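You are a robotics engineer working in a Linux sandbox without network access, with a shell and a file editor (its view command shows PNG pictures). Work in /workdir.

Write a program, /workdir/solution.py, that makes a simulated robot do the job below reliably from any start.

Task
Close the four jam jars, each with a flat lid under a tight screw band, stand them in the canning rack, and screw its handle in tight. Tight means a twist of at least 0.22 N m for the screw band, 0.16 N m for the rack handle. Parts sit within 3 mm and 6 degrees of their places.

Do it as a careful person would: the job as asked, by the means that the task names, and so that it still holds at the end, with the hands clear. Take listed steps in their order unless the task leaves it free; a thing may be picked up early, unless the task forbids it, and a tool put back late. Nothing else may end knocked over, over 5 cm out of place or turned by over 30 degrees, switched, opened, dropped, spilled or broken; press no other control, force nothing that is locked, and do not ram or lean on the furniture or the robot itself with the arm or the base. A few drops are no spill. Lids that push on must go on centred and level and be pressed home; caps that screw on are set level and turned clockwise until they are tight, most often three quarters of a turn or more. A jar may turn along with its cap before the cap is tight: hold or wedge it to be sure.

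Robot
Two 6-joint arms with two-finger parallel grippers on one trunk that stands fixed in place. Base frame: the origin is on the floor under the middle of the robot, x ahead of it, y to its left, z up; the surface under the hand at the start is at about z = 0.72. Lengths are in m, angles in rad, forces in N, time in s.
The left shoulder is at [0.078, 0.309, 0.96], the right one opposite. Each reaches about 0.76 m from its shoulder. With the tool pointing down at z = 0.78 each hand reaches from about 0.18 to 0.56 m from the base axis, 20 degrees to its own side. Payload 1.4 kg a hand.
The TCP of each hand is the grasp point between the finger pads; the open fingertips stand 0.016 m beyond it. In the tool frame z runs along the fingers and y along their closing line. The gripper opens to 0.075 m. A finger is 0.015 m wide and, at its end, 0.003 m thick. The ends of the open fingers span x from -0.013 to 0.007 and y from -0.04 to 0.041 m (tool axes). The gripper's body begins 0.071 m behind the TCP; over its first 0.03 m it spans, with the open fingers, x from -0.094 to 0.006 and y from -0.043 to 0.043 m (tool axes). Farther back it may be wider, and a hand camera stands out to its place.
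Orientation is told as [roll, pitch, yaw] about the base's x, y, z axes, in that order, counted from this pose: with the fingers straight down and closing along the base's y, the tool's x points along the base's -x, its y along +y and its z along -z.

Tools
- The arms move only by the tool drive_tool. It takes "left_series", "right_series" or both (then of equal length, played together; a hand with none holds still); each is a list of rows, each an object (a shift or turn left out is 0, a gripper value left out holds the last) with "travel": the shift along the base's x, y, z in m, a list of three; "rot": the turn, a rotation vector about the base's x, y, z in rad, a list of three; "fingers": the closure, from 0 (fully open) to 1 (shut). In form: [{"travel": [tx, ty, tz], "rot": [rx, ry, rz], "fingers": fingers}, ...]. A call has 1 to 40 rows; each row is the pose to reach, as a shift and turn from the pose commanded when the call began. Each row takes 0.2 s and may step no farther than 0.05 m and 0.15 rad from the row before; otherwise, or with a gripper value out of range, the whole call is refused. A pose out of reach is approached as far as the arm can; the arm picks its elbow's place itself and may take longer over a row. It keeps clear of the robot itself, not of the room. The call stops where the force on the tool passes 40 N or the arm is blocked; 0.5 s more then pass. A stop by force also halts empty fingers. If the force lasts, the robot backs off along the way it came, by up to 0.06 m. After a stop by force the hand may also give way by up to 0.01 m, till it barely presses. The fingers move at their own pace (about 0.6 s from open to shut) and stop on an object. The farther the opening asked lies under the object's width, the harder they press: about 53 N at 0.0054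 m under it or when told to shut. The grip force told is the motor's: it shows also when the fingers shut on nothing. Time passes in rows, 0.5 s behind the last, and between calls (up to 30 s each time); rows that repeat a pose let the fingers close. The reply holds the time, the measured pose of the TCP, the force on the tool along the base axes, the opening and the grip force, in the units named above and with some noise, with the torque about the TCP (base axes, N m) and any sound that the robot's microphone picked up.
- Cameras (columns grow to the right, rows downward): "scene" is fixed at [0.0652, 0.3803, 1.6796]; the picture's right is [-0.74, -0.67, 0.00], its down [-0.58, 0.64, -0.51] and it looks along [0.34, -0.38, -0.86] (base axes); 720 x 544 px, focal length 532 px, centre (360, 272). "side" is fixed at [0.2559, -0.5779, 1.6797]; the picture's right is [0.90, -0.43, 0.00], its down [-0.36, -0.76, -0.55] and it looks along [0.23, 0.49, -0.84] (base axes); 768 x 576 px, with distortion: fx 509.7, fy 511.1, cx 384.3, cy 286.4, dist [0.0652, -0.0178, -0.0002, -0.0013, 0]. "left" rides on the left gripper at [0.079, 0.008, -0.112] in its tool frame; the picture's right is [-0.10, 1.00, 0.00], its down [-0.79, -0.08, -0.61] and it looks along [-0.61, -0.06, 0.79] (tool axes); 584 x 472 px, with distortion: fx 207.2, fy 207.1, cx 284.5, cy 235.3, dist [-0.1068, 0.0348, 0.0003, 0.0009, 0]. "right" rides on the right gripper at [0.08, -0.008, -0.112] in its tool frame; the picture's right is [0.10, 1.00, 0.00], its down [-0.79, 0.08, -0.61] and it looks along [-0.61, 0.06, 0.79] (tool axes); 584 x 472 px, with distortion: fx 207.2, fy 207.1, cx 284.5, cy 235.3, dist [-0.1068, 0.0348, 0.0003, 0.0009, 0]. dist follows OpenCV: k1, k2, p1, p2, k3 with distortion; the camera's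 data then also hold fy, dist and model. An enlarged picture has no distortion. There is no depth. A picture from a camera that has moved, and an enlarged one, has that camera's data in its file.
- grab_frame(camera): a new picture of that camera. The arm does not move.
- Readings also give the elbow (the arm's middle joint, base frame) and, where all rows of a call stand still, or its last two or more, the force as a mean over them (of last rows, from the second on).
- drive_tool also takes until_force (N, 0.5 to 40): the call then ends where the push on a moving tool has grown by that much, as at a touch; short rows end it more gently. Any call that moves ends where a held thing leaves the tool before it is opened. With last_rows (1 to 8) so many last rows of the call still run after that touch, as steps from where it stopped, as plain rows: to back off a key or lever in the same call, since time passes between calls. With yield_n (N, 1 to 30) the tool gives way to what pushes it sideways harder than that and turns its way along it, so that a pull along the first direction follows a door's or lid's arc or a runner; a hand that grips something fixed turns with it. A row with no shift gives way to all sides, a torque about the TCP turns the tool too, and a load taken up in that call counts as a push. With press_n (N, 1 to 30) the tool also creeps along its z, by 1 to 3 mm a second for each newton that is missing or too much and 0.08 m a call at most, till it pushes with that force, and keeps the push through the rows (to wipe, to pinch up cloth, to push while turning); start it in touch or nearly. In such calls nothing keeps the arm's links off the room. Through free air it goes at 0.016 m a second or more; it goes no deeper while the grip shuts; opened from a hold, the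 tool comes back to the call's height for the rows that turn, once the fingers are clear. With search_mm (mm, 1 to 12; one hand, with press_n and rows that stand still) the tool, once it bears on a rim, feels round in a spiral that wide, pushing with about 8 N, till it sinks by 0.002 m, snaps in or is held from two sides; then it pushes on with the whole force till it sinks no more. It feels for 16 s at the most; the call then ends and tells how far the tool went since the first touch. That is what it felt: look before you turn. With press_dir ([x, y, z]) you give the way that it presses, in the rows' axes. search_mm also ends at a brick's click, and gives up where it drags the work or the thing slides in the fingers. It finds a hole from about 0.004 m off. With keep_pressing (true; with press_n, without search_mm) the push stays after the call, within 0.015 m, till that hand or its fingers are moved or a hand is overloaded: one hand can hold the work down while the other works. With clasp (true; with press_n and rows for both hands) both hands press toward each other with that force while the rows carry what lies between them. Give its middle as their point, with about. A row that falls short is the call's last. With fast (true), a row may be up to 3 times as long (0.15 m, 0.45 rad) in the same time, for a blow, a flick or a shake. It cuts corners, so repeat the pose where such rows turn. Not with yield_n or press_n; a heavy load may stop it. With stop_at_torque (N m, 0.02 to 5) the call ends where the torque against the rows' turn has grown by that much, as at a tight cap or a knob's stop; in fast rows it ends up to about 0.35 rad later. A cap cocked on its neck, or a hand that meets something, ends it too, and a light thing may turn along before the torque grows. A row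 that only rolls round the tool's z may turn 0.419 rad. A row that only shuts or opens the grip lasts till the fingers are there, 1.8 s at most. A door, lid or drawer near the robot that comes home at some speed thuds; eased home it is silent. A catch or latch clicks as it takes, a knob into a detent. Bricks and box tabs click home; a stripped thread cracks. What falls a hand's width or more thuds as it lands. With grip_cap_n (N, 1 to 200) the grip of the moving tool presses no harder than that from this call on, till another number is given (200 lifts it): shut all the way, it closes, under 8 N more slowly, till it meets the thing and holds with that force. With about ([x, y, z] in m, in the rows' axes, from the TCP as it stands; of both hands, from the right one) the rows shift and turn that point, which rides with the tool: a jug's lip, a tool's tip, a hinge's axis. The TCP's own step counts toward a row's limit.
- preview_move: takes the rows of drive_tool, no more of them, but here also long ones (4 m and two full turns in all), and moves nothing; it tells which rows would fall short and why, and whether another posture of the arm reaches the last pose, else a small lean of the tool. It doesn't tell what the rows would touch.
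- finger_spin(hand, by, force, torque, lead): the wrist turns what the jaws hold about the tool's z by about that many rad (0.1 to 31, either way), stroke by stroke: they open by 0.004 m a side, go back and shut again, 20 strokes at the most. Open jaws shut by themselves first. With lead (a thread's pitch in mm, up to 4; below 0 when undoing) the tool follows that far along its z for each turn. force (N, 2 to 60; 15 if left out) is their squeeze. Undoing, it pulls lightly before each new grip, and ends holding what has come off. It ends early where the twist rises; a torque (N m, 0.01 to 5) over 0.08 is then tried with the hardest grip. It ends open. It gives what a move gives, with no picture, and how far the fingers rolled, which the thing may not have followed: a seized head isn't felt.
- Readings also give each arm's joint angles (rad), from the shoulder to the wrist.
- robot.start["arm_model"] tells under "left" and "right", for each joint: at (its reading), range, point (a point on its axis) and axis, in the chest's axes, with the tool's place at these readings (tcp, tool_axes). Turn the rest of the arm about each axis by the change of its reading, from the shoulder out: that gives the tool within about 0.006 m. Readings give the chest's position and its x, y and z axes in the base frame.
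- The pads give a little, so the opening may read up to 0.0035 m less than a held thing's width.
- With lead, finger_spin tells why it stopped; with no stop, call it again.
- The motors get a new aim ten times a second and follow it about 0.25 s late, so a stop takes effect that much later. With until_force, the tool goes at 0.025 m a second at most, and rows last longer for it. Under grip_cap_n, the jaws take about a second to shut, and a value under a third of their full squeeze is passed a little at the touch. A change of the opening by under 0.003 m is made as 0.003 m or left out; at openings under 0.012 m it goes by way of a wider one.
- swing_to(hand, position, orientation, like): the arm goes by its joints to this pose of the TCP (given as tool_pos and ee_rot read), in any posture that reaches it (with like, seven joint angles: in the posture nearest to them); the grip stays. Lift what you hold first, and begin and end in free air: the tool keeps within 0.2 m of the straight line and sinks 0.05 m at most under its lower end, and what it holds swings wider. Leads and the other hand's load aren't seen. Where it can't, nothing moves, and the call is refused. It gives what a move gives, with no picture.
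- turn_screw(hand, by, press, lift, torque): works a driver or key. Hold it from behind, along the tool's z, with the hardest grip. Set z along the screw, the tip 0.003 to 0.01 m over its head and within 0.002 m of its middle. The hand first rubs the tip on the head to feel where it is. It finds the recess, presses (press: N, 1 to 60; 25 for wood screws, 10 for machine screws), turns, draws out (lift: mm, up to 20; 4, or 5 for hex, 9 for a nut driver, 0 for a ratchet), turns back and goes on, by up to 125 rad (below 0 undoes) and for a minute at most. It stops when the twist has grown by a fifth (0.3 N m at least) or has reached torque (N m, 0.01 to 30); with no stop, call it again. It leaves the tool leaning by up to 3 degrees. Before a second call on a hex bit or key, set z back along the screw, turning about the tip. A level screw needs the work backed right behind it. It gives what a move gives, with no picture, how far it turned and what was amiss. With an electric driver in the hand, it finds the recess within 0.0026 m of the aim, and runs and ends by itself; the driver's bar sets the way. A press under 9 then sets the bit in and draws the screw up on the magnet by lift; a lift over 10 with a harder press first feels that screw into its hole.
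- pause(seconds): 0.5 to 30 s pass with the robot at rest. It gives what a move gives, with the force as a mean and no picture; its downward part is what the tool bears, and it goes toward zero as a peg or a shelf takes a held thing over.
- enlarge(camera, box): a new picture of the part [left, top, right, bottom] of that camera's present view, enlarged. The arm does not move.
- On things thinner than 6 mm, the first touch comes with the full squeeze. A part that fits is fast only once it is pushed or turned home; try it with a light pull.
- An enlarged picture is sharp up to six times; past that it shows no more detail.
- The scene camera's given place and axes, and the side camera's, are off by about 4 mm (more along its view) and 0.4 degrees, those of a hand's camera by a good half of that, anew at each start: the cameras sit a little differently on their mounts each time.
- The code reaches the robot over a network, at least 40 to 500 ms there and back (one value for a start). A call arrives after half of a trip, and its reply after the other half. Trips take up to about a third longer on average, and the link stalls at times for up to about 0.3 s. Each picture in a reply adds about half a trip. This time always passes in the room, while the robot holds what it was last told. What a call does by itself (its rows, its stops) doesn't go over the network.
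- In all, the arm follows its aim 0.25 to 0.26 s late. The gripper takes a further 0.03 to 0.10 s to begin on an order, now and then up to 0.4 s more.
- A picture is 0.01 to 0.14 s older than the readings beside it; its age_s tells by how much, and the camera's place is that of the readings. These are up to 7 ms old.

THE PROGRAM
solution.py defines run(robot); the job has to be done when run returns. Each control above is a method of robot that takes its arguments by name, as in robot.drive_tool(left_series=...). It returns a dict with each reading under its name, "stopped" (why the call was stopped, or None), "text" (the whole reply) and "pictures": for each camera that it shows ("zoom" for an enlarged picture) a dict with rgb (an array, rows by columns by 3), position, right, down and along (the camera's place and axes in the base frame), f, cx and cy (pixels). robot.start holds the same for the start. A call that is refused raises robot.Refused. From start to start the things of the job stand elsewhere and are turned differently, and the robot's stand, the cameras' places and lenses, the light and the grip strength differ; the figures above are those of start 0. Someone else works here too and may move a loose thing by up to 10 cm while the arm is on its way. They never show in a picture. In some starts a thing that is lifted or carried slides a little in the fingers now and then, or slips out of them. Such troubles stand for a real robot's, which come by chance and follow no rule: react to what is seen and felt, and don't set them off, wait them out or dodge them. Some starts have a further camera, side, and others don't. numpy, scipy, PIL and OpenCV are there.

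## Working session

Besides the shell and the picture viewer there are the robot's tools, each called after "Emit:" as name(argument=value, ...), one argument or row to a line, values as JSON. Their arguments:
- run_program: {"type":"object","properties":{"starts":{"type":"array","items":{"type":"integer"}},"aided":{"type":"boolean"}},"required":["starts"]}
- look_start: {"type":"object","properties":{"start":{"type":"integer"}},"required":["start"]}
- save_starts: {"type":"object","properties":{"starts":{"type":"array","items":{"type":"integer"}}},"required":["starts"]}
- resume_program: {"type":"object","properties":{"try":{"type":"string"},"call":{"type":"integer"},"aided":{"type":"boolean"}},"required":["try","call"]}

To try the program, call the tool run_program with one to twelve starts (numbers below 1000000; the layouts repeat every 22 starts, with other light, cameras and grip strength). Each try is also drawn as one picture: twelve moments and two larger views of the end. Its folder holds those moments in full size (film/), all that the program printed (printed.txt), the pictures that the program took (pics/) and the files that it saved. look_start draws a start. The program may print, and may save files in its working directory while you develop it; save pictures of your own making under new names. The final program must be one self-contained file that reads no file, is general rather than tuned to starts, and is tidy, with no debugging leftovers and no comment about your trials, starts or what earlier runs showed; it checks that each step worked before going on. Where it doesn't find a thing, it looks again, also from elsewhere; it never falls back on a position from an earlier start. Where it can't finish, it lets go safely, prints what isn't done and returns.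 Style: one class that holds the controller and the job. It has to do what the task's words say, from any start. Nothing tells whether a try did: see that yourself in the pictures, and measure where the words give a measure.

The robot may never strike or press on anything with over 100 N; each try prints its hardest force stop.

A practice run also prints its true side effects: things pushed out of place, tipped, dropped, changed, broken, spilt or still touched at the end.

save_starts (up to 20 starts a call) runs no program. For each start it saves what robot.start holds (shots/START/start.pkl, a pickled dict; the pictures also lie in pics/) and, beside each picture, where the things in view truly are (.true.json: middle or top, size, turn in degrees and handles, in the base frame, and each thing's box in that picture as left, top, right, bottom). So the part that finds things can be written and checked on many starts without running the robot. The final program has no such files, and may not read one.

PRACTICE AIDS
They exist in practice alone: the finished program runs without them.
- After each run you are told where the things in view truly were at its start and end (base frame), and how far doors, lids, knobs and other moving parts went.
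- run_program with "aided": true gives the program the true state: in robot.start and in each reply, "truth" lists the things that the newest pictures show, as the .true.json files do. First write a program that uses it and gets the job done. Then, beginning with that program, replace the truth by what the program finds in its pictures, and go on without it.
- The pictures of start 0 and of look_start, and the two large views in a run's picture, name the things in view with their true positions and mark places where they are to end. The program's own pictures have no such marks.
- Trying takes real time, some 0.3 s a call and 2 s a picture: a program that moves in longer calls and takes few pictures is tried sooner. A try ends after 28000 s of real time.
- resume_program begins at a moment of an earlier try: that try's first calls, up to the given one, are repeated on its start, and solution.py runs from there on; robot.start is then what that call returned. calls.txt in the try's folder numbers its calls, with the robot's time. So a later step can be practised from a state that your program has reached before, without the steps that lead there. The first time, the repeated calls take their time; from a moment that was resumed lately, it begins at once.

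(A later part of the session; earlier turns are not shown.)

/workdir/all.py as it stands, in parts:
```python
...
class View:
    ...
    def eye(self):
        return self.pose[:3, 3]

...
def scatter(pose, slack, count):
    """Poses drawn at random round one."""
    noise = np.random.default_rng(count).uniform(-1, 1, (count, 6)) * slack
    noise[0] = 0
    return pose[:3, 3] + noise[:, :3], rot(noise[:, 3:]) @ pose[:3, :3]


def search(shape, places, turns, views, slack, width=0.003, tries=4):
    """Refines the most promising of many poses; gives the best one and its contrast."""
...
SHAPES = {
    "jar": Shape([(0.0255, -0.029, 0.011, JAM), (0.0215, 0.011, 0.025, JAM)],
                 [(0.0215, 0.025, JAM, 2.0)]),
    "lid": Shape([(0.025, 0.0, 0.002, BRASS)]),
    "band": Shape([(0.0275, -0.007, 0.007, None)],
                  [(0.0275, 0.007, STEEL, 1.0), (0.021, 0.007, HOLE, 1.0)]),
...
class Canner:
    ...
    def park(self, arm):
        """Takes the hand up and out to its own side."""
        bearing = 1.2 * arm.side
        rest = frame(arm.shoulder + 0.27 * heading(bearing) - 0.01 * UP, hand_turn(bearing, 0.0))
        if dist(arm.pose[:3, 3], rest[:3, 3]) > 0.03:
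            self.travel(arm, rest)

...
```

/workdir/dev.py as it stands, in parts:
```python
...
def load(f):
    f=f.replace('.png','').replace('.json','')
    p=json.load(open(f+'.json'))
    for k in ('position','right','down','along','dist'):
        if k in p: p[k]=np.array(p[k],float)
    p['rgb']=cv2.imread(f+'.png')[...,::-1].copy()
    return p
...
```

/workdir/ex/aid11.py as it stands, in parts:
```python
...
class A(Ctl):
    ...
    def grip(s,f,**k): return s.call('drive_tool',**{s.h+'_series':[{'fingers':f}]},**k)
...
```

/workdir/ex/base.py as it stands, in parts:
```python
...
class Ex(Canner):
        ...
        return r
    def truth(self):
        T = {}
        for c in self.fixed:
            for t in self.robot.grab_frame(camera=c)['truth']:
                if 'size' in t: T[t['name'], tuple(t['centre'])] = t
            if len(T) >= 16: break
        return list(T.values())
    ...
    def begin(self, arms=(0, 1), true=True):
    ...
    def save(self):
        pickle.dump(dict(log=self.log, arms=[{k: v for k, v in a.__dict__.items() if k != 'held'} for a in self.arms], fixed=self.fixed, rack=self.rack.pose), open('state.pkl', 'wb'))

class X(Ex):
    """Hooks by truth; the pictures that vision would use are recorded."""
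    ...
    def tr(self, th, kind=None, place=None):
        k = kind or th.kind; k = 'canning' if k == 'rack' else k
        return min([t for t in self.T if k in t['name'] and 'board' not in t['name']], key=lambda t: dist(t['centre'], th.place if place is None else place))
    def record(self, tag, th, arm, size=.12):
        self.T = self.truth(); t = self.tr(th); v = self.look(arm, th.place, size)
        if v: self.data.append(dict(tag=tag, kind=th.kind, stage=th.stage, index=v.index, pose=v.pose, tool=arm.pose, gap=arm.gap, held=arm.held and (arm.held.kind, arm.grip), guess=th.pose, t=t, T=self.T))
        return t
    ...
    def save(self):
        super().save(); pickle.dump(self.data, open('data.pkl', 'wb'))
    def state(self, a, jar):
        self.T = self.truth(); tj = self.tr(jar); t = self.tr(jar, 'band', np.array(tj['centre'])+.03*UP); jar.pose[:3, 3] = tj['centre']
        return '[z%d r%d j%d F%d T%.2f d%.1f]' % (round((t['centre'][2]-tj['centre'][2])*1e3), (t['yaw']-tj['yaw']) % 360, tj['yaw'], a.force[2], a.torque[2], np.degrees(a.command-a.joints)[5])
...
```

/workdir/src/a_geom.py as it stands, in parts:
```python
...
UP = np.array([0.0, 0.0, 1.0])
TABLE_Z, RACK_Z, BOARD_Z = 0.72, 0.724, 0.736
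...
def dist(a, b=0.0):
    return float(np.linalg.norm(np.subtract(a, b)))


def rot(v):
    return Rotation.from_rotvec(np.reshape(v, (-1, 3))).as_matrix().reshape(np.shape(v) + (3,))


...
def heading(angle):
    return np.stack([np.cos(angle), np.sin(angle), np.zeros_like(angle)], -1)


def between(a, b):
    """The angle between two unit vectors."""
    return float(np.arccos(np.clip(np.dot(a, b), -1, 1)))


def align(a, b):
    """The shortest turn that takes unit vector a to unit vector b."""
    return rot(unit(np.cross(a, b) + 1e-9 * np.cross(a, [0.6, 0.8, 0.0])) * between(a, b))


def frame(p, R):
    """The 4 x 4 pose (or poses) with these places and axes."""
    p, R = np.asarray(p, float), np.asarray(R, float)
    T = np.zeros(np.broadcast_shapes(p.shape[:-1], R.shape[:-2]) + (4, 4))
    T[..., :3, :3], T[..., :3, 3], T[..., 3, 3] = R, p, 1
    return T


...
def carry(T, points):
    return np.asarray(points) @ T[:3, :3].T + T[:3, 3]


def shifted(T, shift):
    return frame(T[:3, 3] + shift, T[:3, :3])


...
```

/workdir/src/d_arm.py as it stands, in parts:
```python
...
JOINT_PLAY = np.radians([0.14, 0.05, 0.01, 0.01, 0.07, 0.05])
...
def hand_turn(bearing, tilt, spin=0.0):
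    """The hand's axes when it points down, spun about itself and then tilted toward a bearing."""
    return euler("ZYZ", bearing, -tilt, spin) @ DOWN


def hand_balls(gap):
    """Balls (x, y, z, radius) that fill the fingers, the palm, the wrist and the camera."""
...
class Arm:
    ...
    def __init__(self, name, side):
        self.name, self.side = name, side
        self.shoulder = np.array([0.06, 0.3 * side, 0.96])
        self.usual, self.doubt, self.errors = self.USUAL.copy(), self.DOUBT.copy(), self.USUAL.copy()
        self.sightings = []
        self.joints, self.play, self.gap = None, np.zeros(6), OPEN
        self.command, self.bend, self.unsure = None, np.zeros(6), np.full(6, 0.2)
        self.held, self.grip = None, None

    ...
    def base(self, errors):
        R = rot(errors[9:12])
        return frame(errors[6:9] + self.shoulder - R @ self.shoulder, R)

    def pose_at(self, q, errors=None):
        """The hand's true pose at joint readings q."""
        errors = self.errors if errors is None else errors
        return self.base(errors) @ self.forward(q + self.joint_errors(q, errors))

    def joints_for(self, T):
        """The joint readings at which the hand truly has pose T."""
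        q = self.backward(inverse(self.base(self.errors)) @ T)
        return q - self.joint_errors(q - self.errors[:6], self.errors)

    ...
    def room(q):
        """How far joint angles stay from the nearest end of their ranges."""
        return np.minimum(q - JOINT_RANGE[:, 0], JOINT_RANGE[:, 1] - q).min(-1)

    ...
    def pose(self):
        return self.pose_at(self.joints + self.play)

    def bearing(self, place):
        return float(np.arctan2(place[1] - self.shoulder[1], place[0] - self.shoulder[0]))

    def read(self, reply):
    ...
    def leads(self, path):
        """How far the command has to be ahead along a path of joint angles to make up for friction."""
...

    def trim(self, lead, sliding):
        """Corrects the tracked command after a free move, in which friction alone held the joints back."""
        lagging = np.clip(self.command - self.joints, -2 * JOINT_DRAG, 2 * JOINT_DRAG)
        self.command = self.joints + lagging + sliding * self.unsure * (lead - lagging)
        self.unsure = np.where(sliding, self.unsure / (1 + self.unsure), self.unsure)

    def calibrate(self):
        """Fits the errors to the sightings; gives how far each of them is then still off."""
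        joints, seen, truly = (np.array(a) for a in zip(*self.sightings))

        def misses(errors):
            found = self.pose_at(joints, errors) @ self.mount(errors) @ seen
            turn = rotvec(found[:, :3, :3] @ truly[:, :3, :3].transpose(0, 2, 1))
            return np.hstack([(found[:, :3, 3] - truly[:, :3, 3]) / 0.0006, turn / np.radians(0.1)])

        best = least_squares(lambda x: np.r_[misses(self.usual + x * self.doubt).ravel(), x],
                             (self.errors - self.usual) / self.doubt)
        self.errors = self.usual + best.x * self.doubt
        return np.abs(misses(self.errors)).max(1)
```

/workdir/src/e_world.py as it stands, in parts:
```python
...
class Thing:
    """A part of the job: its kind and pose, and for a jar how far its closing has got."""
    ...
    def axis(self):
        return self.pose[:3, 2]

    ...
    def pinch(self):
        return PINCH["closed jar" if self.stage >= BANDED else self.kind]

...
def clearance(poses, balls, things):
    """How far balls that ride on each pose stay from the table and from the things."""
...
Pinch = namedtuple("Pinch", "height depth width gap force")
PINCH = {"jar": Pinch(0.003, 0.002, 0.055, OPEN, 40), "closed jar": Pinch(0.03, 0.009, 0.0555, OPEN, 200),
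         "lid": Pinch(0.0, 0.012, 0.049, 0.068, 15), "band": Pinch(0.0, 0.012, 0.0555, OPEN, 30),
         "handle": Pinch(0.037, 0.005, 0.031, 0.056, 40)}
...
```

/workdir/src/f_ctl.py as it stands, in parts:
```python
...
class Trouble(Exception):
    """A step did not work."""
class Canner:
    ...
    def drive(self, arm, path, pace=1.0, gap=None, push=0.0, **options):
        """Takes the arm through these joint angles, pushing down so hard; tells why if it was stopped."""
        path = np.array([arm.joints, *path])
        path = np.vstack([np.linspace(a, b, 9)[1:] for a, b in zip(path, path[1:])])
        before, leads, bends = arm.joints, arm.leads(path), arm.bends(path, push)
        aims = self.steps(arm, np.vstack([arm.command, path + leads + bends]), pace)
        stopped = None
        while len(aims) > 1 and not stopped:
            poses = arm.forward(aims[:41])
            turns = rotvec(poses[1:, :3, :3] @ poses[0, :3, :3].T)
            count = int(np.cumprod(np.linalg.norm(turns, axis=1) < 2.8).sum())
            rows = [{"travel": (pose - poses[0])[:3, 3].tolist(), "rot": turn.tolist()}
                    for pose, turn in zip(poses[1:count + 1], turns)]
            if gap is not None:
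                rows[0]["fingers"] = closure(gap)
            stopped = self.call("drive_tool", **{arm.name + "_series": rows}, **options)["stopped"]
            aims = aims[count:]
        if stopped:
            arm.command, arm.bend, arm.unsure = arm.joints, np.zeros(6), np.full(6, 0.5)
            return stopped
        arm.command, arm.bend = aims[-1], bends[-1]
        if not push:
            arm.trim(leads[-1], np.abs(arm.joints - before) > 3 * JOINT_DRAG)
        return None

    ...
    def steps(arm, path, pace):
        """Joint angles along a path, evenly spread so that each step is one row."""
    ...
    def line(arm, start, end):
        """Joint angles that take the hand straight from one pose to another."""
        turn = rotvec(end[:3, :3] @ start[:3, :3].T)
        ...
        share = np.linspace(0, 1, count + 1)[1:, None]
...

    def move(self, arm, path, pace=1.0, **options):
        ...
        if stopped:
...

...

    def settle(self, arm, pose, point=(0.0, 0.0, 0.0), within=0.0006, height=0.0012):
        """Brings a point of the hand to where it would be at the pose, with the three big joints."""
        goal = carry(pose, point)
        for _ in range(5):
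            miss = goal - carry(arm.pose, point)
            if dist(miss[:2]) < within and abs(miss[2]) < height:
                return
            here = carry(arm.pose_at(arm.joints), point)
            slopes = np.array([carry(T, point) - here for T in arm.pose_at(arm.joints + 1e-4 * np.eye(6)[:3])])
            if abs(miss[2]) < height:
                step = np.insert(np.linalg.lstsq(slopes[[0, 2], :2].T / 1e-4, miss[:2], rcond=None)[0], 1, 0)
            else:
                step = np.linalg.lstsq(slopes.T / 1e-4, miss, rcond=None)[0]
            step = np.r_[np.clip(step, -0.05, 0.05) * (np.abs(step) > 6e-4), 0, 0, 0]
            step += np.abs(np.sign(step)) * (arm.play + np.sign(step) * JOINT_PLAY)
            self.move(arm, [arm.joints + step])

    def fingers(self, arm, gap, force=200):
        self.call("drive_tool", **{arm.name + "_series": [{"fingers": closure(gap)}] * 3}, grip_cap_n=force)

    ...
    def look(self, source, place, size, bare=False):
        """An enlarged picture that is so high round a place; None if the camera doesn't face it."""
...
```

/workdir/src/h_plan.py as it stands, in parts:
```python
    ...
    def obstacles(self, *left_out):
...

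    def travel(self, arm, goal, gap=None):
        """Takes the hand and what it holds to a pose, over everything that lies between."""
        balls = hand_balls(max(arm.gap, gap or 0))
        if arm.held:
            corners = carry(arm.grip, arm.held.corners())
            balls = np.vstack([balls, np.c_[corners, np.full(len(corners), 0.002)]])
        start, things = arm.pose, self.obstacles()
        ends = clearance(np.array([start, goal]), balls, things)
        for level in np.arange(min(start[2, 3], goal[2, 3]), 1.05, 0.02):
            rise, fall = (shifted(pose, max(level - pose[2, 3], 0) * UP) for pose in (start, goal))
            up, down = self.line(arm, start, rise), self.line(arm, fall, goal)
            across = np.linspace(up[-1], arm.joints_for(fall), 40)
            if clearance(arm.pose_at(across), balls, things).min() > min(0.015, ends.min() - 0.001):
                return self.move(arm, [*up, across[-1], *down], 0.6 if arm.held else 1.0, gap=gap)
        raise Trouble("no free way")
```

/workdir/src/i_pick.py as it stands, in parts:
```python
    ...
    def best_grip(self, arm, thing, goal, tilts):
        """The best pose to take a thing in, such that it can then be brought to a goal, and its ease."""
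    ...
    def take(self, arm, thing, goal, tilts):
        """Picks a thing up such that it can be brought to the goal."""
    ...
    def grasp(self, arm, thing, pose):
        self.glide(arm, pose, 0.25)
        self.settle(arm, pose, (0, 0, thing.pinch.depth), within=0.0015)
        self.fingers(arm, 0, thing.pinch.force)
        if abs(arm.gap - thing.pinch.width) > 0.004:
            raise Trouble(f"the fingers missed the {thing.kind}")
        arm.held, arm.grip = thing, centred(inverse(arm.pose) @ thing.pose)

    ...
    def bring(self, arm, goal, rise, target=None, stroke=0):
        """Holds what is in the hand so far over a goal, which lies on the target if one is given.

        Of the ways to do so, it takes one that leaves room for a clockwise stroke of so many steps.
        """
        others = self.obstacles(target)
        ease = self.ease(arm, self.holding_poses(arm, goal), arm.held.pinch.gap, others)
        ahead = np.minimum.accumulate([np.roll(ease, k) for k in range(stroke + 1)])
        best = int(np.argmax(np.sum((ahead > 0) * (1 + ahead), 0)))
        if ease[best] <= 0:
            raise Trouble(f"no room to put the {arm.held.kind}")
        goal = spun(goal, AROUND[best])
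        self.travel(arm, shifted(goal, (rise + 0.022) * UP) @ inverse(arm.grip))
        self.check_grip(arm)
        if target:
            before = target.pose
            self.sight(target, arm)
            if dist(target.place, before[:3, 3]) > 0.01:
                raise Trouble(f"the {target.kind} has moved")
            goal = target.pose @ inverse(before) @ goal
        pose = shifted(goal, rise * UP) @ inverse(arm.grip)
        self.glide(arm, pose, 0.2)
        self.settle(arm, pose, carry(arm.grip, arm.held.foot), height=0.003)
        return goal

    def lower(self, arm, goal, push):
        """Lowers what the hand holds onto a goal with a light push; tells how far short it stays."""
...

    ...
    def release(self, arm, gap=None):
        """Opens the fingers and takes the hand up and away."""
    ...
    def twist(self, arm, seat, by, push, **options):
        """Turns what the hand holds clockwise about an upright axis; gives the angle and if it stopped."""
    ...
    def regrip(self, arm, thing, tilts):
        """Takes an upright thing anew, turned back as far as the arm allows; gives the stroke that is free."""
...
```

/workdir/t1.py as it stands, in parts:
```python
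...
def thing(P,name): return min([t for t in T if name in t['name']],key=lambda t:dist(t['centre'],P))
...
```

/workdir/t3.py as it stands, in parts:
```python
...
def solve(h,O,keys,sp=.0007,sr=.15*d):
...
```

Emit:
run_program(
  starts=[22,7],
  aided=true,
)

```text
start 22: the program ran to its end; ended at 109 s after 63 calls; force stops 0; side effects: none; picture: runs/015_start22/film.png
truly, at the start (base frame, m): canning rack middle [0.492, -0.06, 0.737], turned -177.0 degrees; strawberry jam jar middle [0.679, 0.146, 0.769], turned -15.0 degrees; flat lid middle [0.555, 0.155, 0.747], turned -89.0 degrees; strawberry jam jar middle [0.576, 0.321, 0.769], turned -4.0 degrees; flat lid middle [0.554, 0.235, 0.747], turned -89.0 degrees; strawberry jam jar middle [0.634, -0.426, 0.769], turned -111.0 degrees; flat lid middle [0.577, -0.314, 0.747], turned -106.0 degrees; strawberry jam jar middle [0.475, -0.223, 0.769], turned -42.0 degrees; flat lid middle [0.554, -0.391, 0.747], turned -106.0 degrees; screw band middle [0.459, 0.136, 0.743], turned -18.0 degrees; screw band middle [0.432, 0.314, 0.743], turned 22.0 degrees; screw band middle [0.442, -0.467, 0.743], turned -46.0 degrees; screw band middle [0.432, -0.308, 0.741], turned -45.0 degrees; rack handle middle [0.602, -0.472, 0.749], turned 75.0 degrees; jam jar board middle [0.56, -0.388, 0.733], turned -106.0 degrees; jam jar board middle [0.559, 0.23, 0.732], turned -89.0 degrees
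truly, at the end (base frame, m): canning rack middle [0.492, -0.06, 0.737], turned -177.0 degrees; strawberry jam jar middle [0.679, 0.146, 0.769], turned -15.0 degrees; flat lid middle [0.555, 0.155, 0.747], turned -89.0 degrees; strawberry jam jar middle [0.339, 0.154, 0.748], turned 70.0 degrees; flat lid middle [0.591, 0.228, 0.741], turned 42.0 degrees; strawberry jam jar middle [0.634, -0.426, 0.769], turned -111.0 degrees; flat lid middle [0.577, -0.314, 0.747], turned -106.0 degrees; strawberry jam jar middle [0.475, -0.223, 0.769], turned -42.0 degrees; flat lid middle [0.554, -0.391, 0.747], turned -106.0 degrees; screw band middle [0.459, 0.136, 0.743], turned -18.0 degrees; screw band middle [0.432, 0.314, 0.743], turned 22.0 degrees; screw band middle [0.442, -0.467, 0.743], turned -46.0 degrees; screw band middle [0.432, -0.308, 0.741], turned -45.0 degrees; rack handle middle [0.602, -0.472, 0.749], turned 75.0 degrees; jam jar board middle [0.559, 0.23, 0.732], turned -89.0 degrees; leaflet middle [0.853, -0.06, 0.853], turned -90.0 degrees
rack err [6.  3.7 0. ] 0.6 left True 8 1.2 
TROUBLE the fingers missed the lid

start 7: the program ran to its end; ended at 332 s after 220 calls; force stops 0; side effects: none; picture: runs/015_start7/film.png
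truly, at the start (base frame, m): canning rack middle [0.453, -0.067, 0.737], turned -154.0 degrees; strawberry jam jar middle [0.631, 0.117, 0.769], turned 19.0 degrees; flat lid middle [0.558, 0.155, 0.747], turned -90.0 degrees; strawberry jam jar middle [0.652, 0.295, 0.769], turned 98.0 degrees; flat lid middle [0.558, 0.235, 0.747], turned -90.0 degrees; strawberry jam jar middle [0.659, -0.457, 0.769], turned -21.0 degrees; flat lid middle [0.558, -0.275, 0.747], turned -90.0 degrees; strawberry jam jar middle [0.671, -0.36, 0.769], turned 11.0 degrees; flat lid middle [0.558, -0.355, 0.747], turned -90.0 degrees; screw band middle [0.42, 0.113, 0.738], turned -8.0 degrees; screw band middle [0.572, 0.321, 0.743], turned -82.0 degrees; screw band middle [0.475, -0.275, 0.743], turned -90.0 degrees; screw band middle [0.452, -0.455, 0.743], turned 151.0 degrees; rack handle middle [0.589, -0.494, 0.74], turned -48.0 degrees; jam jar board middle [0.563, 0.23, 0.732], turned -90.0 degrees; jam jar board middle [0.563, -0.35, 0.733], turned -90.0 degrees
truly, at the end (base frame, m): canning rack middle [0.453, -0.066, 0.737], turned -154.0 degrees; strawberry jam jar middle [0.394, -0.044, 0.758], turned -76.0 degrees; flat lid middle [0.393, -0.044, 0.791], turned 27.0 degrees; strawberry jam jar middle [0.652, 0.295, 0.769], turned 98.0 degrees; flat lid middle [0.558, 0.235, 0.747], turned -90.0 degrees; strawberry jam jar middle [0.659, -0.457, 0.769], turned -21.0 degrees; flat lid middle [0.558, -0.275, 0.747], turned -90.0 degrees; strawberry jam jar middle [0.671, -0.36, 0.769], turned 11.0 degrees; flat lid middle [0.558, -0.355, 0.747], turned -90.0 degrees; screw band middle [0.42, 0.113, 0.738], turned -8.0 degrees; screw band middle [0.394, -0.044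, 0.788], turned -65.0 degrees; screw band middle [0.475, -0.275, 0.743], turned -90.0 degrees; screw band middle [0.452, -0.455, 0.743], turned 151.0 degrees; rack handle middle [0.589, -0.494, 0.74], turned -48.0 degrees
rack err [ 1.3 -1.5  0. ] -0.0 left True 8 1.2 
lid 3.5 [ 3. -1. 33.] band 5.1 [z40 r106 j68 F11 T0.11 d-1.5] [z34 r306 j49 F5 T0.03 d-0.6] [z32 r134 j41 F7 T0.07 d-0.7] 
do 16  0.58 [z31 r101 j41 F15 T0.01 d-1.2]
undo 8  -0.23 [z31 r106 j49 F6 T-0.05 d1.0]
undo 14  -0.24 [z31 r119 j50 F11 T-0.08 d0.5]
undo 20  -0.24 [z32 r133 j50 F17 T-0.05 d0.4]
undo 26  -0.24 [z32 r147 j50 F21 T-0.06 d0.6]
do 16  1.18 [z31 r80 j50 F15 T0.05 d-1.1]
stop0.20 32  0.48 [z30 r52 j50 F30 T0.01 d-0.9]
stop0.25 32  0.48 [z30 r25 j50 F32 T0.05 d-0.8]
stop0.30 32 STOP 0.25 [z30 r12 j49 F2 T0.01 d0.0]
undo 14  -0.15 [z30 r11 j58 F16 T-0.13 d2.7]
undo 20  -0.16 [z30 r13 j65 F22 T-0.14 d2.0]
undo 26  -0.16 [z30 r22 j65 F26 T-0.07 d2.1]
undo 32  -0.16 [z30 r31 j65 F33 T-0.06 d2.0]
do 20  0.97 [z30 r11 j30 F26 T0.28 d-1.3]
rack 1.0 [z30 r11 j-42 F4 T-0.04 d0.3] [-1.  3.  1.]
ring 4  0.29 [z30 r11 j-59 F0 T0.00 d-0.5]
ring 16  0.28 [z30 r11 j-75 F14 T0.11 d-1.3]
[]
```

```bash
cd /workdir
cat > lg.py <<'E'
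import pickle,sys,glob,numpy as np
np.set_printoptions(precision=1,suppress=True,linewidth=190)
r=glob.glob('runs/*'+sys.argv[1])[-1]; L=pickle.load(open(f'{r}/state.pkl','rb'))['log']; i=int(sys.argv[2])
for k in range(len(L))[int(sys.argv[3]):int(sys.argv[4]) if len(sys.argv)>4 else None]:
    q,P,F,T,g,C=L[k][4][i]
    extra=[l for l in L[k][3].split('\n') if not l.startswith(('left_','right','chest','clock','left joints'))]
    print(k,L[k][3].split('\n')[0][7:],P[:3,3]*1e3,'g%.1f'%(g*1e3),F,' '.join(extra)[:100])
E
python3 lg.py 015_start22 0 12; python3 - <<'E'
import pickle
for d in pickle.load(open('/workdir/runs/015_start22/data.pkl','rb')): print(d['tag'],d['kind'],d['t']['centre'],d['t']['tilt'],d['guess'][:3,3].round(3))
E
```

```text
12 60.8 [157.7 551.9 947.9] g74.9 [ 0.3 -1.2 -0.3] 
13 65.2 [574.9 319.4 810. ] g74.9 [-0.3 -0.6  1.1] 
14 68.3 [573.7 320.6 772.8] g74.9 [-1.9 -0.2 -0.4] 
15 70.4 [572.7 320.7 769.2] g55.0 [-0.5 -0.6  0.8] 
16 75.6 [283.4 171.5 774.7] g55.0 [-0.9  0.6 -0.9] 
17 78.7 [282.  172.4 754.1] g55.0 [0.  0.7 6. ] 
18 79.8 [283.  171.5 754.2] g55.0 [-0.1  0.7 -2.5] 
19 80.9 [289.3 166.7 757. ] g55.0 [ 1.1  0.3 -3.7] 
20 82.0 [288.4 167.3 757.2] g55.0 [ 1.1 -0.2 -2.4] 
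21 82.9 [285.7 169.2 756. ] g55.0 [ 1.4 -0.8 -2.3] 
22 83.8 [285.9 169.2 756.1] g55.0 [-0.7  1.3 -3.2] 
23 86.4 [284.7 169.5 753.4] g55.0 [-2.5  3.8  8. ] 
24 87.3 [284.8 169.4 753.5] g55.0 [-2.8  1.6  4.8] 
25 88.8 [286.3 167.8 752.8] g74.9 [-1.8  0.6  0.6] 
26 91.0 [290.9 165.6 787.1] g74.9 [ 0.3 -0.1 -1.9] 
27 95.4 [555.2 231.8 795. ] g67.9 [1.5 0.  0.7] 
28 98.2 [552.8 232.2 758.4] g67.9 [-0.6  0.1  1.4] 
29 99.3 [555.1 233.  758.3] g67.9 [-0.6 -0.6  1.7] 
30 100.4 [554.9 234.3 756.7] g67.9 [0.9 0.2 0. ] 
31 101.5 [552.9 233.2 754.9] g67.9 [ 2.9 -0.2 -1.1] 
32 102.6 [552.5 234.1 756.5] g67.9 [ 2.   0.4 -1.2] 
33 103.8 [553.7 234.  760. ] g67.9 [-0.7 -0.4 -1.1] 
34 109.1 [557.9 233.7 765.5] g0.0 [ 0.2 -0.8 -0.2] 
sight jar [0.576, 0.321, 0.769] 0 [0.576 0.321 0.769]
held jar [0.286, 0.173, 0.775] 1 [0.286 0.174 0.774]
sight jar [0.288, 0.173, 0.753] 0 [0.287 0.172 0.754]
sight lid [0.554, 0.235, 0.747] 0 [0.554 0.235 0.747]
```

View /workdir/runs/015_start22/film.png

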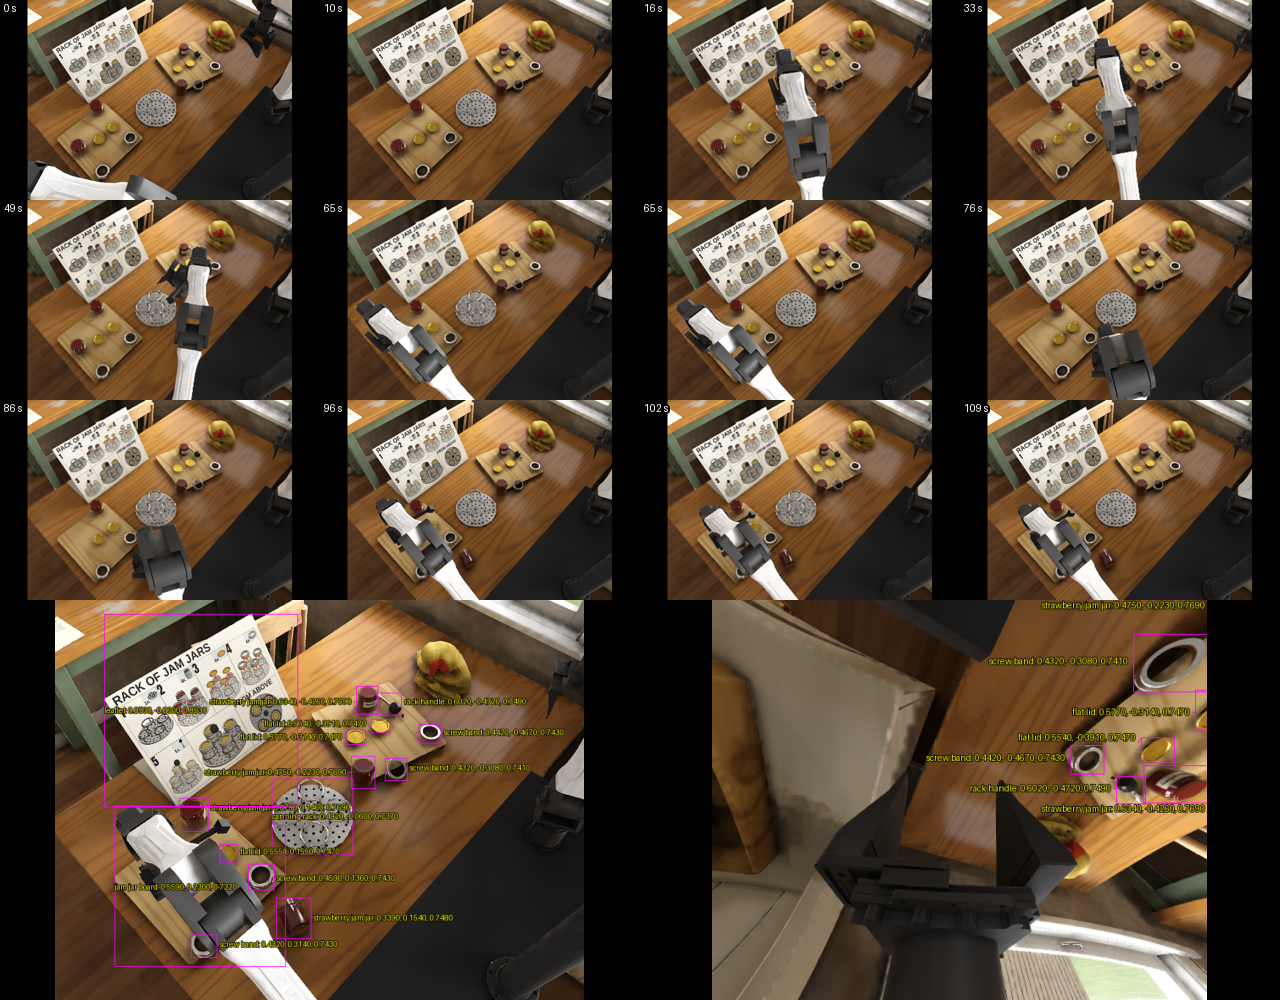

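```bash
cd /workdir && python3 - <<'E'
import pickle,numpy as np
np.set_printoptions(precision=2,suppress=True,linewidth=190)
L=pickle.load(open('runs/015_start22/state.pkl','rb'))['log']
for k in list(range(16,23))+list(range(27,34)):
    q,P,F,T,g,C=L[k][4][0]; q0,*_,C0=L[k-1][4][0]
    print(k,'dC',np.degrees(C-C0),'dq',np.degrees(q-q0),'lag',np.degrees(C-q))
# lag statistics in free moves by direction
for r in('015_start22','015_start7','014_start7','013_start0'):
  L=pickle.load(open(f'runs/{r}/state.pkl','rb'))['log']; A=[]
  for k in range(3,len(L)):
    if len(L[k][4][0])<6: break
    q,P,F,T,g,C=L[k][4][0]; q0,*_,C0=L[k-1][4][0]
    if L[k][2]: break
    if abs(F[2])<4 and np.abs(np.degrees(C-q)).max()<2: A.append((np.degrees(q-q0),np.degrees(C-q)))
  A=np.array(A)
  print(r,*['j%d %.2f/%.2f(%.2f)'%(j+1,A[A[:,0,j]>.5,1,j].mean(),A[A[:,0,j]<-.5,1,j].mean(),A[A[:,0,j]>.5,1,j].std()) for j in range(6)])
E
```

```text
16 dC [0. 0. 0. 0. 0. 0.] dq [ 34.07 -43.8   74.21 -18.14  13.16  75.44] lag [-33.88  44.15 -74.37  18.07 -12.54 -75.77]
17 dC [ 34.17 -44.    73.83 -17.78  13.07  75.97] dq [ 0.13  4.43  1.22 -5.21  0.12  0.07] lag [ 0.16 -4.28 -1.77  5.5   0.41  0.13]
18 dC [ 0.14  4.64  1.33 -5.94  0.14 -0.07] dq [ 0.15 -0.05 -0.1  -0.16  0.16  0.07] lag [ 0.15  0.42 -0.34 -0.28  0.39 -0.02]
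19 dC [ 0.12 -1.72 -0.26  0.    0.    0.  ] dq [ 0.24 -0.46 -0.44 -0.71  0.13  0.1 ] lag [ 0.03 -0.85 -0.16  0.43  0.26 -0.11]
20 dC [ 0.09 -0.57 -0.44  0.    0.    0.  ] dq [-0.27 -0.27  0.4  -0.22 -0.08 -0.  ] lag [ 0.39 -1.15 -1.    0.65  0.34 -0.11]
21 dC [-0.59  0.    1.18  0.    0.    0.  ] dq [-0.06  0.04  0.44 -0.02  0.06  0.06] lag [-0.15 -1.19 -0.26  0.67  0.29 -0.17]
22 dC [-0.06  0.    0.26  0.    0.    0.  ] dq [-0.02  0.03 -0.04  0.01 -0.   -0.02] lag [-0.18 -1.22  0.04  0.66  0.29 -0.15]
27 dC [-0.29 -8.85 -2.16  9.21  0.51 -0.17] dq [-28.72  45.01 -76.58  35.15 -13.39   9.58] lag [ 28.84 -45.99  76.11 -34.27  13.78  -9.87]
28 dC [-29.05  46.86 -75.78  34.1  -14.18   9.96] dq [-0.02  3.29  2.37 -4.96 -0.04  0.1 ] lag [-0.19 -2.42 -2.04  4.79 -0.37 -0.02]
29 dC [-0.06  3.14  2.43 -5.43 -0.   -0.38] dq [-0.18  0.1  -0.18 -0.36 -0.21  0.05] lag [-0.06  0.61  0.58 -0.28 -0.15 -0.45]
30 dC [-0.22  0.   -0.86  0.    0.    0.05] dq [-0.2   0.03  0.37 -0.39 -0.12 -0.02] lag [-0.09  0.58 -0.66  0.11 -0.04 -0.38]
31 dC [-0.12  0.    0.84  0.    0.    0.  ] dq [ 0.43 -0.09  0.45 -0.2   0.13  0.02] lag [-0.63  0.67 -0.27  0.31 -0.17 -0.4 ]
32 dC [ 0.67 -2.    0.6   0.    0.    0.  ] dq [-0.39 -0.37  0.33 -0.01 -0.12 -0.1 ] lag [ 0.43 -0.96  0.    0.32 -0.05 -0.3 ]
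33 dC [-0.58 -0.64  0.25  0.    0.    0.  ] dq [ 0.04 -0.53  0.18 -0.11  0.07  0.03] lag [-0.19 -1.07  0.08  0.44 -0.12 -0.34]
015_start22 j1 nan/nan(nan) j2 nan/-0.91(nan) j3 -0.16/nan(0.00) j4 nan/0.05(nan) j5 nan/nan(nan) j6 nan/nan(nan)
015_start7 j1 nan/0.37(nan) j2 -0.58/1.43(0.75) j3 nan/0.85(nan) j4 nan/nan(nan) j5 nan/nan(nan) j6 nan/nan(nan)
014_start7 j1 nan/1.05(nan) j2 0.05/nan(0.18) j3 -0.95/1.60(0.36) j4 -0.98/0.05(0.00) j5 nan/nan(nan) j6 nan/1.74(nan)
013_start0 j1 nan/nan(nan) j2 nan/-0.45(nan) j3 -1.20/0.09(0.08) j4 nan/0.43(nan) j5 nan/nan(nan) j6 nan/nan(nan)<stdin>:16: RuntimeWarning: Mean of empty slice.
numpy/_core/_methods.py:144: RuntimeWarning: invalid value encountered in scalar divide
  ret = ret.dtype.type(ret / rcount)
numpy/_core/_methods.py:222: RuntimeWarning: Degrees of freedom <= 0 for slice
  ret = _var(a, axis=axis, dtype=dtype, out=out, ddof=ddof,
numpy/_core/_methods.py:180: RuntimeWarning: invalid value encountered in divide
  arrmean = um.true_divide(arrmean, div, out=arrmean,
numpy/_core/_methods.py:214: RuntimeWarning: invalid value encountered in scalar divide
  ret = ret.dtype.type(ret / rcount)
```

```bash
cd /workdir
python3 - <<'E'
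s=open('src/f_ctl.py').read()
s=s.replace('''        aims = self.steps(arm, np.vstack([arm.command, path + leads + bends]), pace)
''','''        aims = self.steps(arm, np.vstack([arm.command, path + leads + bends]), pace)
        aims = np.vstack([aims, aims[-1], aims[-1] - leads[-1]])
''').replace("arm.trim(leads[-1], np.abs","arm.trim(np.abs")
a=s.index("    def settle"); b=s.index("    def fingers")
s=s[:a]+'''    def settle(self, arm, pose, point, within):
        """Brings a point of the hand to where it would be at the pose, within so much along x, y and z."""
        goal = carry(pose, point)
        for _ in range(6):
            miss = (goal - carry(arm.pose, point)) / within
            if dist(miss) < 1:
                return
            places = arm.pose_at(arm.joints + 1e-4 * np.eye(4, 6)) @ np.r_[point, 1]
            slopes = (places[:3, :3] - places[3, :3]) / 1e-4 / within
            for used in ([0], [2], [0, 2], [0, 1, 2]):
                step = np.zeros(6)
                step[used] = np.linalg.solve(slopes[used] @ slopes[used].T + 2e3 * np.eye(len(used)),
                                             slopes[used] @ miss)
                if dist(miss - step[:3] @ slopes) < 0.6:
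                    break
            step += np.abs(np.sign(step)) * arm.play + np.sign(step) * JOINT_PLAY
            self.move(arm, [arm.joints + step])

'''+s[b:]
open('src/f_ctl.py','w').write(s)
s=open('src/d_arm.py').read()
a=s.index("    def trim"); b=s.index("    def calibrate")
s=s[:a]+'''    def trim(self, sliding):
        """Corrects the tracked command after a free move: on average the joints come to rest on it."""
        self.command = self.command + sliding * self.unsure * (self.joints - self.command)
        self.unsure = np.where(sliding, np.maximum(self.unsure / (1 + self.unsure), 0.08), self.unsure)

'''+s[b:]
s=s.replace("np.zeros(6), np.full(6, 0.2)","np.zeros(6), np.full(6, 0.5)")
open('src/d_arm.py','w').write(s)
s=open('src/f_ctl.py').read()
s=s.replace("np.zeros(6), np.full(6, 0.5)","np.zeros(6), np.full(6, 0.2)")
open('src/f_ctl.py','w').write(s)
s=open('src/i_pick.py').read()
s=s.replace("(0, 0, thing.pinch.depth), within=0.0015)","(0, 0, thing.pinch.depth), (0.002, 0.002, 0.0015))").replace("carry(arm.grip, arm.held.foot), height=0.003)","carry(arm.grip, arm.held.foot), (0.0007, 0.0007, 0.003))")
open('src/i_pick.py','w').write(s)
s=open('src/e_world.py').read()
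s=s.replace('"lid": Pinch(0.0, 0.012,','"lid": Pinch(0.0, 0.0095,')
open('src/e_world.py','w').write(s)
s=open('src/h_plan.py').read()
a=s.index("    def travel")
s=s[:a]+'''    def bulk(self, arm, gap=None):
        """Balls that fill the hand and outline what it holds."""
        balls = hand_balls(max(arm.gap, gap or 0))
        if not arm.held:
            return balls
        corners = carry(arm.grip, arm.held.corners())
        return np.vstack([balls, np.c_[corners, np.full(len(corners), 0.001)]])

    def travel(self, arm, goal, gap=None):
        """Takes the hand and what it holds to a pose, over everything that lies between."""
        start, balls, things = arm.pose, self.bulk(arm, gap), self.obstacles()
        for level in np.arange(min(start[2, 3], goal[2, 3]), 1.05, 0.012):
            up, down = (self.climb(arm, pose, level) for pose in (start, goal))
            if up is None or down is None:
                break
            across = np.linspace(up[-1], down[-1], 50)
            if clearance(arm.pose_at(across), balls, things).min() > 0.014:
                return self.move(arm, [*up, *down[::-1]], 0.6 if arm.held else 1.0, gap=gap)
        raise Trouble("there is no free way")

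    def climb(self, arm, pose, level):
        """Joint angles from a pose up to a level; the hand draws in where it couldn't reach else."""
        rise = max(level - pose[2, 3], 0)
        for inward in (0.0, 0.3, 0.8):
            top = shifted(pose, rise * (UP - inward * heading(arm.bearing(pose[:3, 3]))))
            path = np.vstack([arm.joints_for(pose), self.line(arm, pose, top)])
            if arm.room(path[-1]) > 0.02 or not rise:
                return path
        return None
'''
open('src/h_plan.py','w').write(s)
s=open('ex/base.py').read()
s=s.replace("    def truth(self):","""    E = []
    def settle(self, a, pose, point, within):
        n = len(self.log); f = lambda: (carry(a.pose, point)-carry(pose, point)); e0 = f(); super().settle(a, pose, point, within)
        self.E.append((within[0], len(self.log)-n, dist(e0[:2]), abs(e0[2]), dist(f()[:2]), abs(f()[2]), dist(f()/within)))
    def settled(self):
        E = np.array(self.E)
        for w in np.unique(E[:, 0]): e = E[E[:, 0] == w]; print('settle', w, len(e), 'n%.1f' % e[:, 1].mean(), (e[:, 2:6].mean(0)*1e3).round(1), 'max', (e[:, 4:6].max(0)*1e3).round(1), 'fail', (e[:, 6] > 1).sum())
    def truth(self):""")
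open('ex/base.py','w').write(s)
E
cat > ex/e12.py <<'E'

def run(robot):
    c = X(robot); c.begin(arms=(1,)); a = c.arms[1]
    try:
        h = [t for t in c.things if t.kind == 'handle'][0]; c.park(a)
        c.travel(a, frame(h.place+[-.04, .02, .1], hand_turn(a.bearing(h.place), .35)))
        V = [c.look(a, h.place, .16), c.look('scene', h.place, .2)]; t = h.t
        ang = np.arange(72)*np.pi/36; R = rot(np.radians(t['tilt'])*heading(ang)); sl = [.002]*3+[.03, .03, .1]
        h.pose, sc = search(SHAPES['handle'], np.tile(h.place, (72, 1)), R, V, sl); h.pose[:3, 3] = t['centre']; print('handle', t['tilt'], t['yaw'], h.axis.round(2), round(sc, 2))
        goal = shifted(c.rack.pose, .062*UP); tl = np.radians(np.arange(-55, 56, 5))
        g, e = c.best_grip(a, h, goal, tl); print('direct', round(e, 2))
        if e <= 0:
            best = None
            for y in (-.2, -.26, -.32):
                for az in np.arange(8)*np.pi/4:
                    spot = frame([.29, y, .7335], rot(1.47*heading(az))); g, e = c.best_grip(a, h, spot, np.radians([-110, -90, -70, 70, 90, 110])); h2 = Thing('handle', spot); c.things.remove(h)
                    e2 = c.best_grip(a, h2, goal, tl)[1]; c.things.append(h); m = min(e, e2, clearance(spot[None], np.c_[h.corners(), np.zeros(72)], [x for x in c.obstacles(h)])[0]/.01+5)
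                    if best is None or m > best[0]: best = m, spot
            print('via', round(best[0], 2), best[1][:3, 2:].round(2).T.tolist()); spot = best[1]
            c.take(a, h, spot, np.radians([-110, -90, -70, 70, 90, 110])); g = c.bring(a, spot, .005); c.lower(a, g, 1); c.release(a); t = c.record('laid', h, a); print('laid', ((t['centre']-h.place)*1e3).round(), t['tilt'], t['yaw'])
            V = [c.look(a, h.place, .16)]; h.pose, sc = search(SHAPES['handle'], *scatter(h.pose, [.01, .01, .003, .05, .05, .3], 400), V, [.01, .01, .003, .05, .05, .3]); print(round(sc, 2), ((t['centre']-h.place)*1e3).round())
        c.take(a, h, goal, tl); print('tilt', round(np.degrees(between(a.grip[:3, 2], -UP))), 'gap', a.gap)
        g = c.bring(a, goal, .016, c.rack, 12)
        def st(tag):
            c.T = c.truth(); t = c.tr(h, place=c.rack.place+.06*UP); r = c.tr(c.rack)
            print(tag, ((t['centre']-np.r_[r['centre'][:2], RACK_Z])*1e3).round(), 't', t['tilt'], 'y', t['yaw'], 'r', r['yaw'], 'F%d T%.2f' % (a.force[2], a.torque[2]), 'k%.1f' % (((a.pose @ a.grip)[2, 3]-RACK_Z)*1e3))
            h.pose = frame(t['centre'], align((a.pose @ a.grip)[:3, 2], UP) @ (a.pose @ a.grip)[:3, :3]); return t
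        st('over'); c.record('over', h, a); c.lower(a, g, 3); st('down'); c.record('down', h, a)
        r = c.twist(a, c.rack.place, 1.5, 4, stop_at_torque=.25); t = st('tw %.1f %s' % r)
        for k in range(8):
            if t['tilt'] > 8: break
            by = c.regrip(a, h, np.radians(np.arange(-20, 41, 5))); r = c.twist(a, c.rack.place, by, 6, stop_at_torque=.25); t = st('tw %.1f %s' % r)
            if r[1]: break
        c.release(a); st('end'); c.settled()
        print([l for e in c.log for l in e[3].split('\n') if 'sound' in l or 'heard' in l])
    except Trouble as e: print('TROUBLE', e)
    finally: c.save()
E
./b.sh e12; python3 mock.py 0 7 12 2>&1 | cut -c1-150 | grep -v "^tw"
```

```text
== mock 0
handle 84 75.0 [-0.94  0.33  0.12] 0.22
direct 0.64
tilt 35 gap 0.031
(grip handle [-1.  0. -0.] 84 ) over [ 0.  1. 78.] t 84 y 75.0 r -177.0 F0 T0.00 k77.8
down [ 0. -1. 62.] t 84 y 75.0 r -177.0 F0 T0.00 k62.5
end [-3. -3. 59.] t 84 y 75.0 r -177.0 F0 T0.00 k93.9
settle 0.0007 1 n6.0 [1.1 0.3 0.9 0.2] max [0.9 0.2] fail 1
settle 0.002 1 n0.0 [1.5 0.2 1.5 0.2] max [1.5 0.2] fail 0
[]
calls 30 clock 48
== mock 7
handle 96 -48.0 [-0.77 -0.63 -0.1 ] 0.71
direct 0.35
tilt 45 gap 0.031
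(grip handle [-1.  1. -1.] 96 ) over [ 0. -1. 78.] t 96 y -48.0 r -154.0 F0 T0.00 k78.6
down [ 1. -1. 62.] t 96 y -48.0 r -154.0 F0 T0.00 k62.7
end [-2. -3. 60.] t 96 y -48.0 r -154.0 F0 T0.00 k95.0
settle 0.0007 2 n3.0 [0.7 0.5 0.6 0.4] max [0.9 0.6] fail 1
settle 0.002 2 n0.0 [1.3 0.3 1.3 0.3] max [1.5 0.4] fail 0
[]
calls 25 clock 43
== mock 12
handle 84 111.0 [ 1.   -0.06  0.07] 0.72
direct -4.44
via 0.28 [[0.0, -0.99, 0.1], [0.29, -0.2, 0.73]]
laid [-0.  0. -1.] 84 111.0
0.01 [-1. -6. -1.]
tilt 50 gap 0.031
(grip handle [-0.  1. -1.] 84 ) over [ 3.  1. 80.] t 84 y 111.0 r -17.0 F0 T0.00 k79.8
down [-1.  0. 63.] t 84 y 111.0 r -17.0 F0 T0.00 k62.7
end [-5.  0. 58.] t 84 y 111.0 r -17.0 F0 T0.00 k92.2
settle 0.0007 4 n3.0 [0.7 0.5 1.5 0.7] max [4.  1.8] fail 2
settle 0.002 4 n0.0 [1.2 0.3 1.2 0.3] max [1.5 0.5] fail 0
[]
calls 43 clock 76
```

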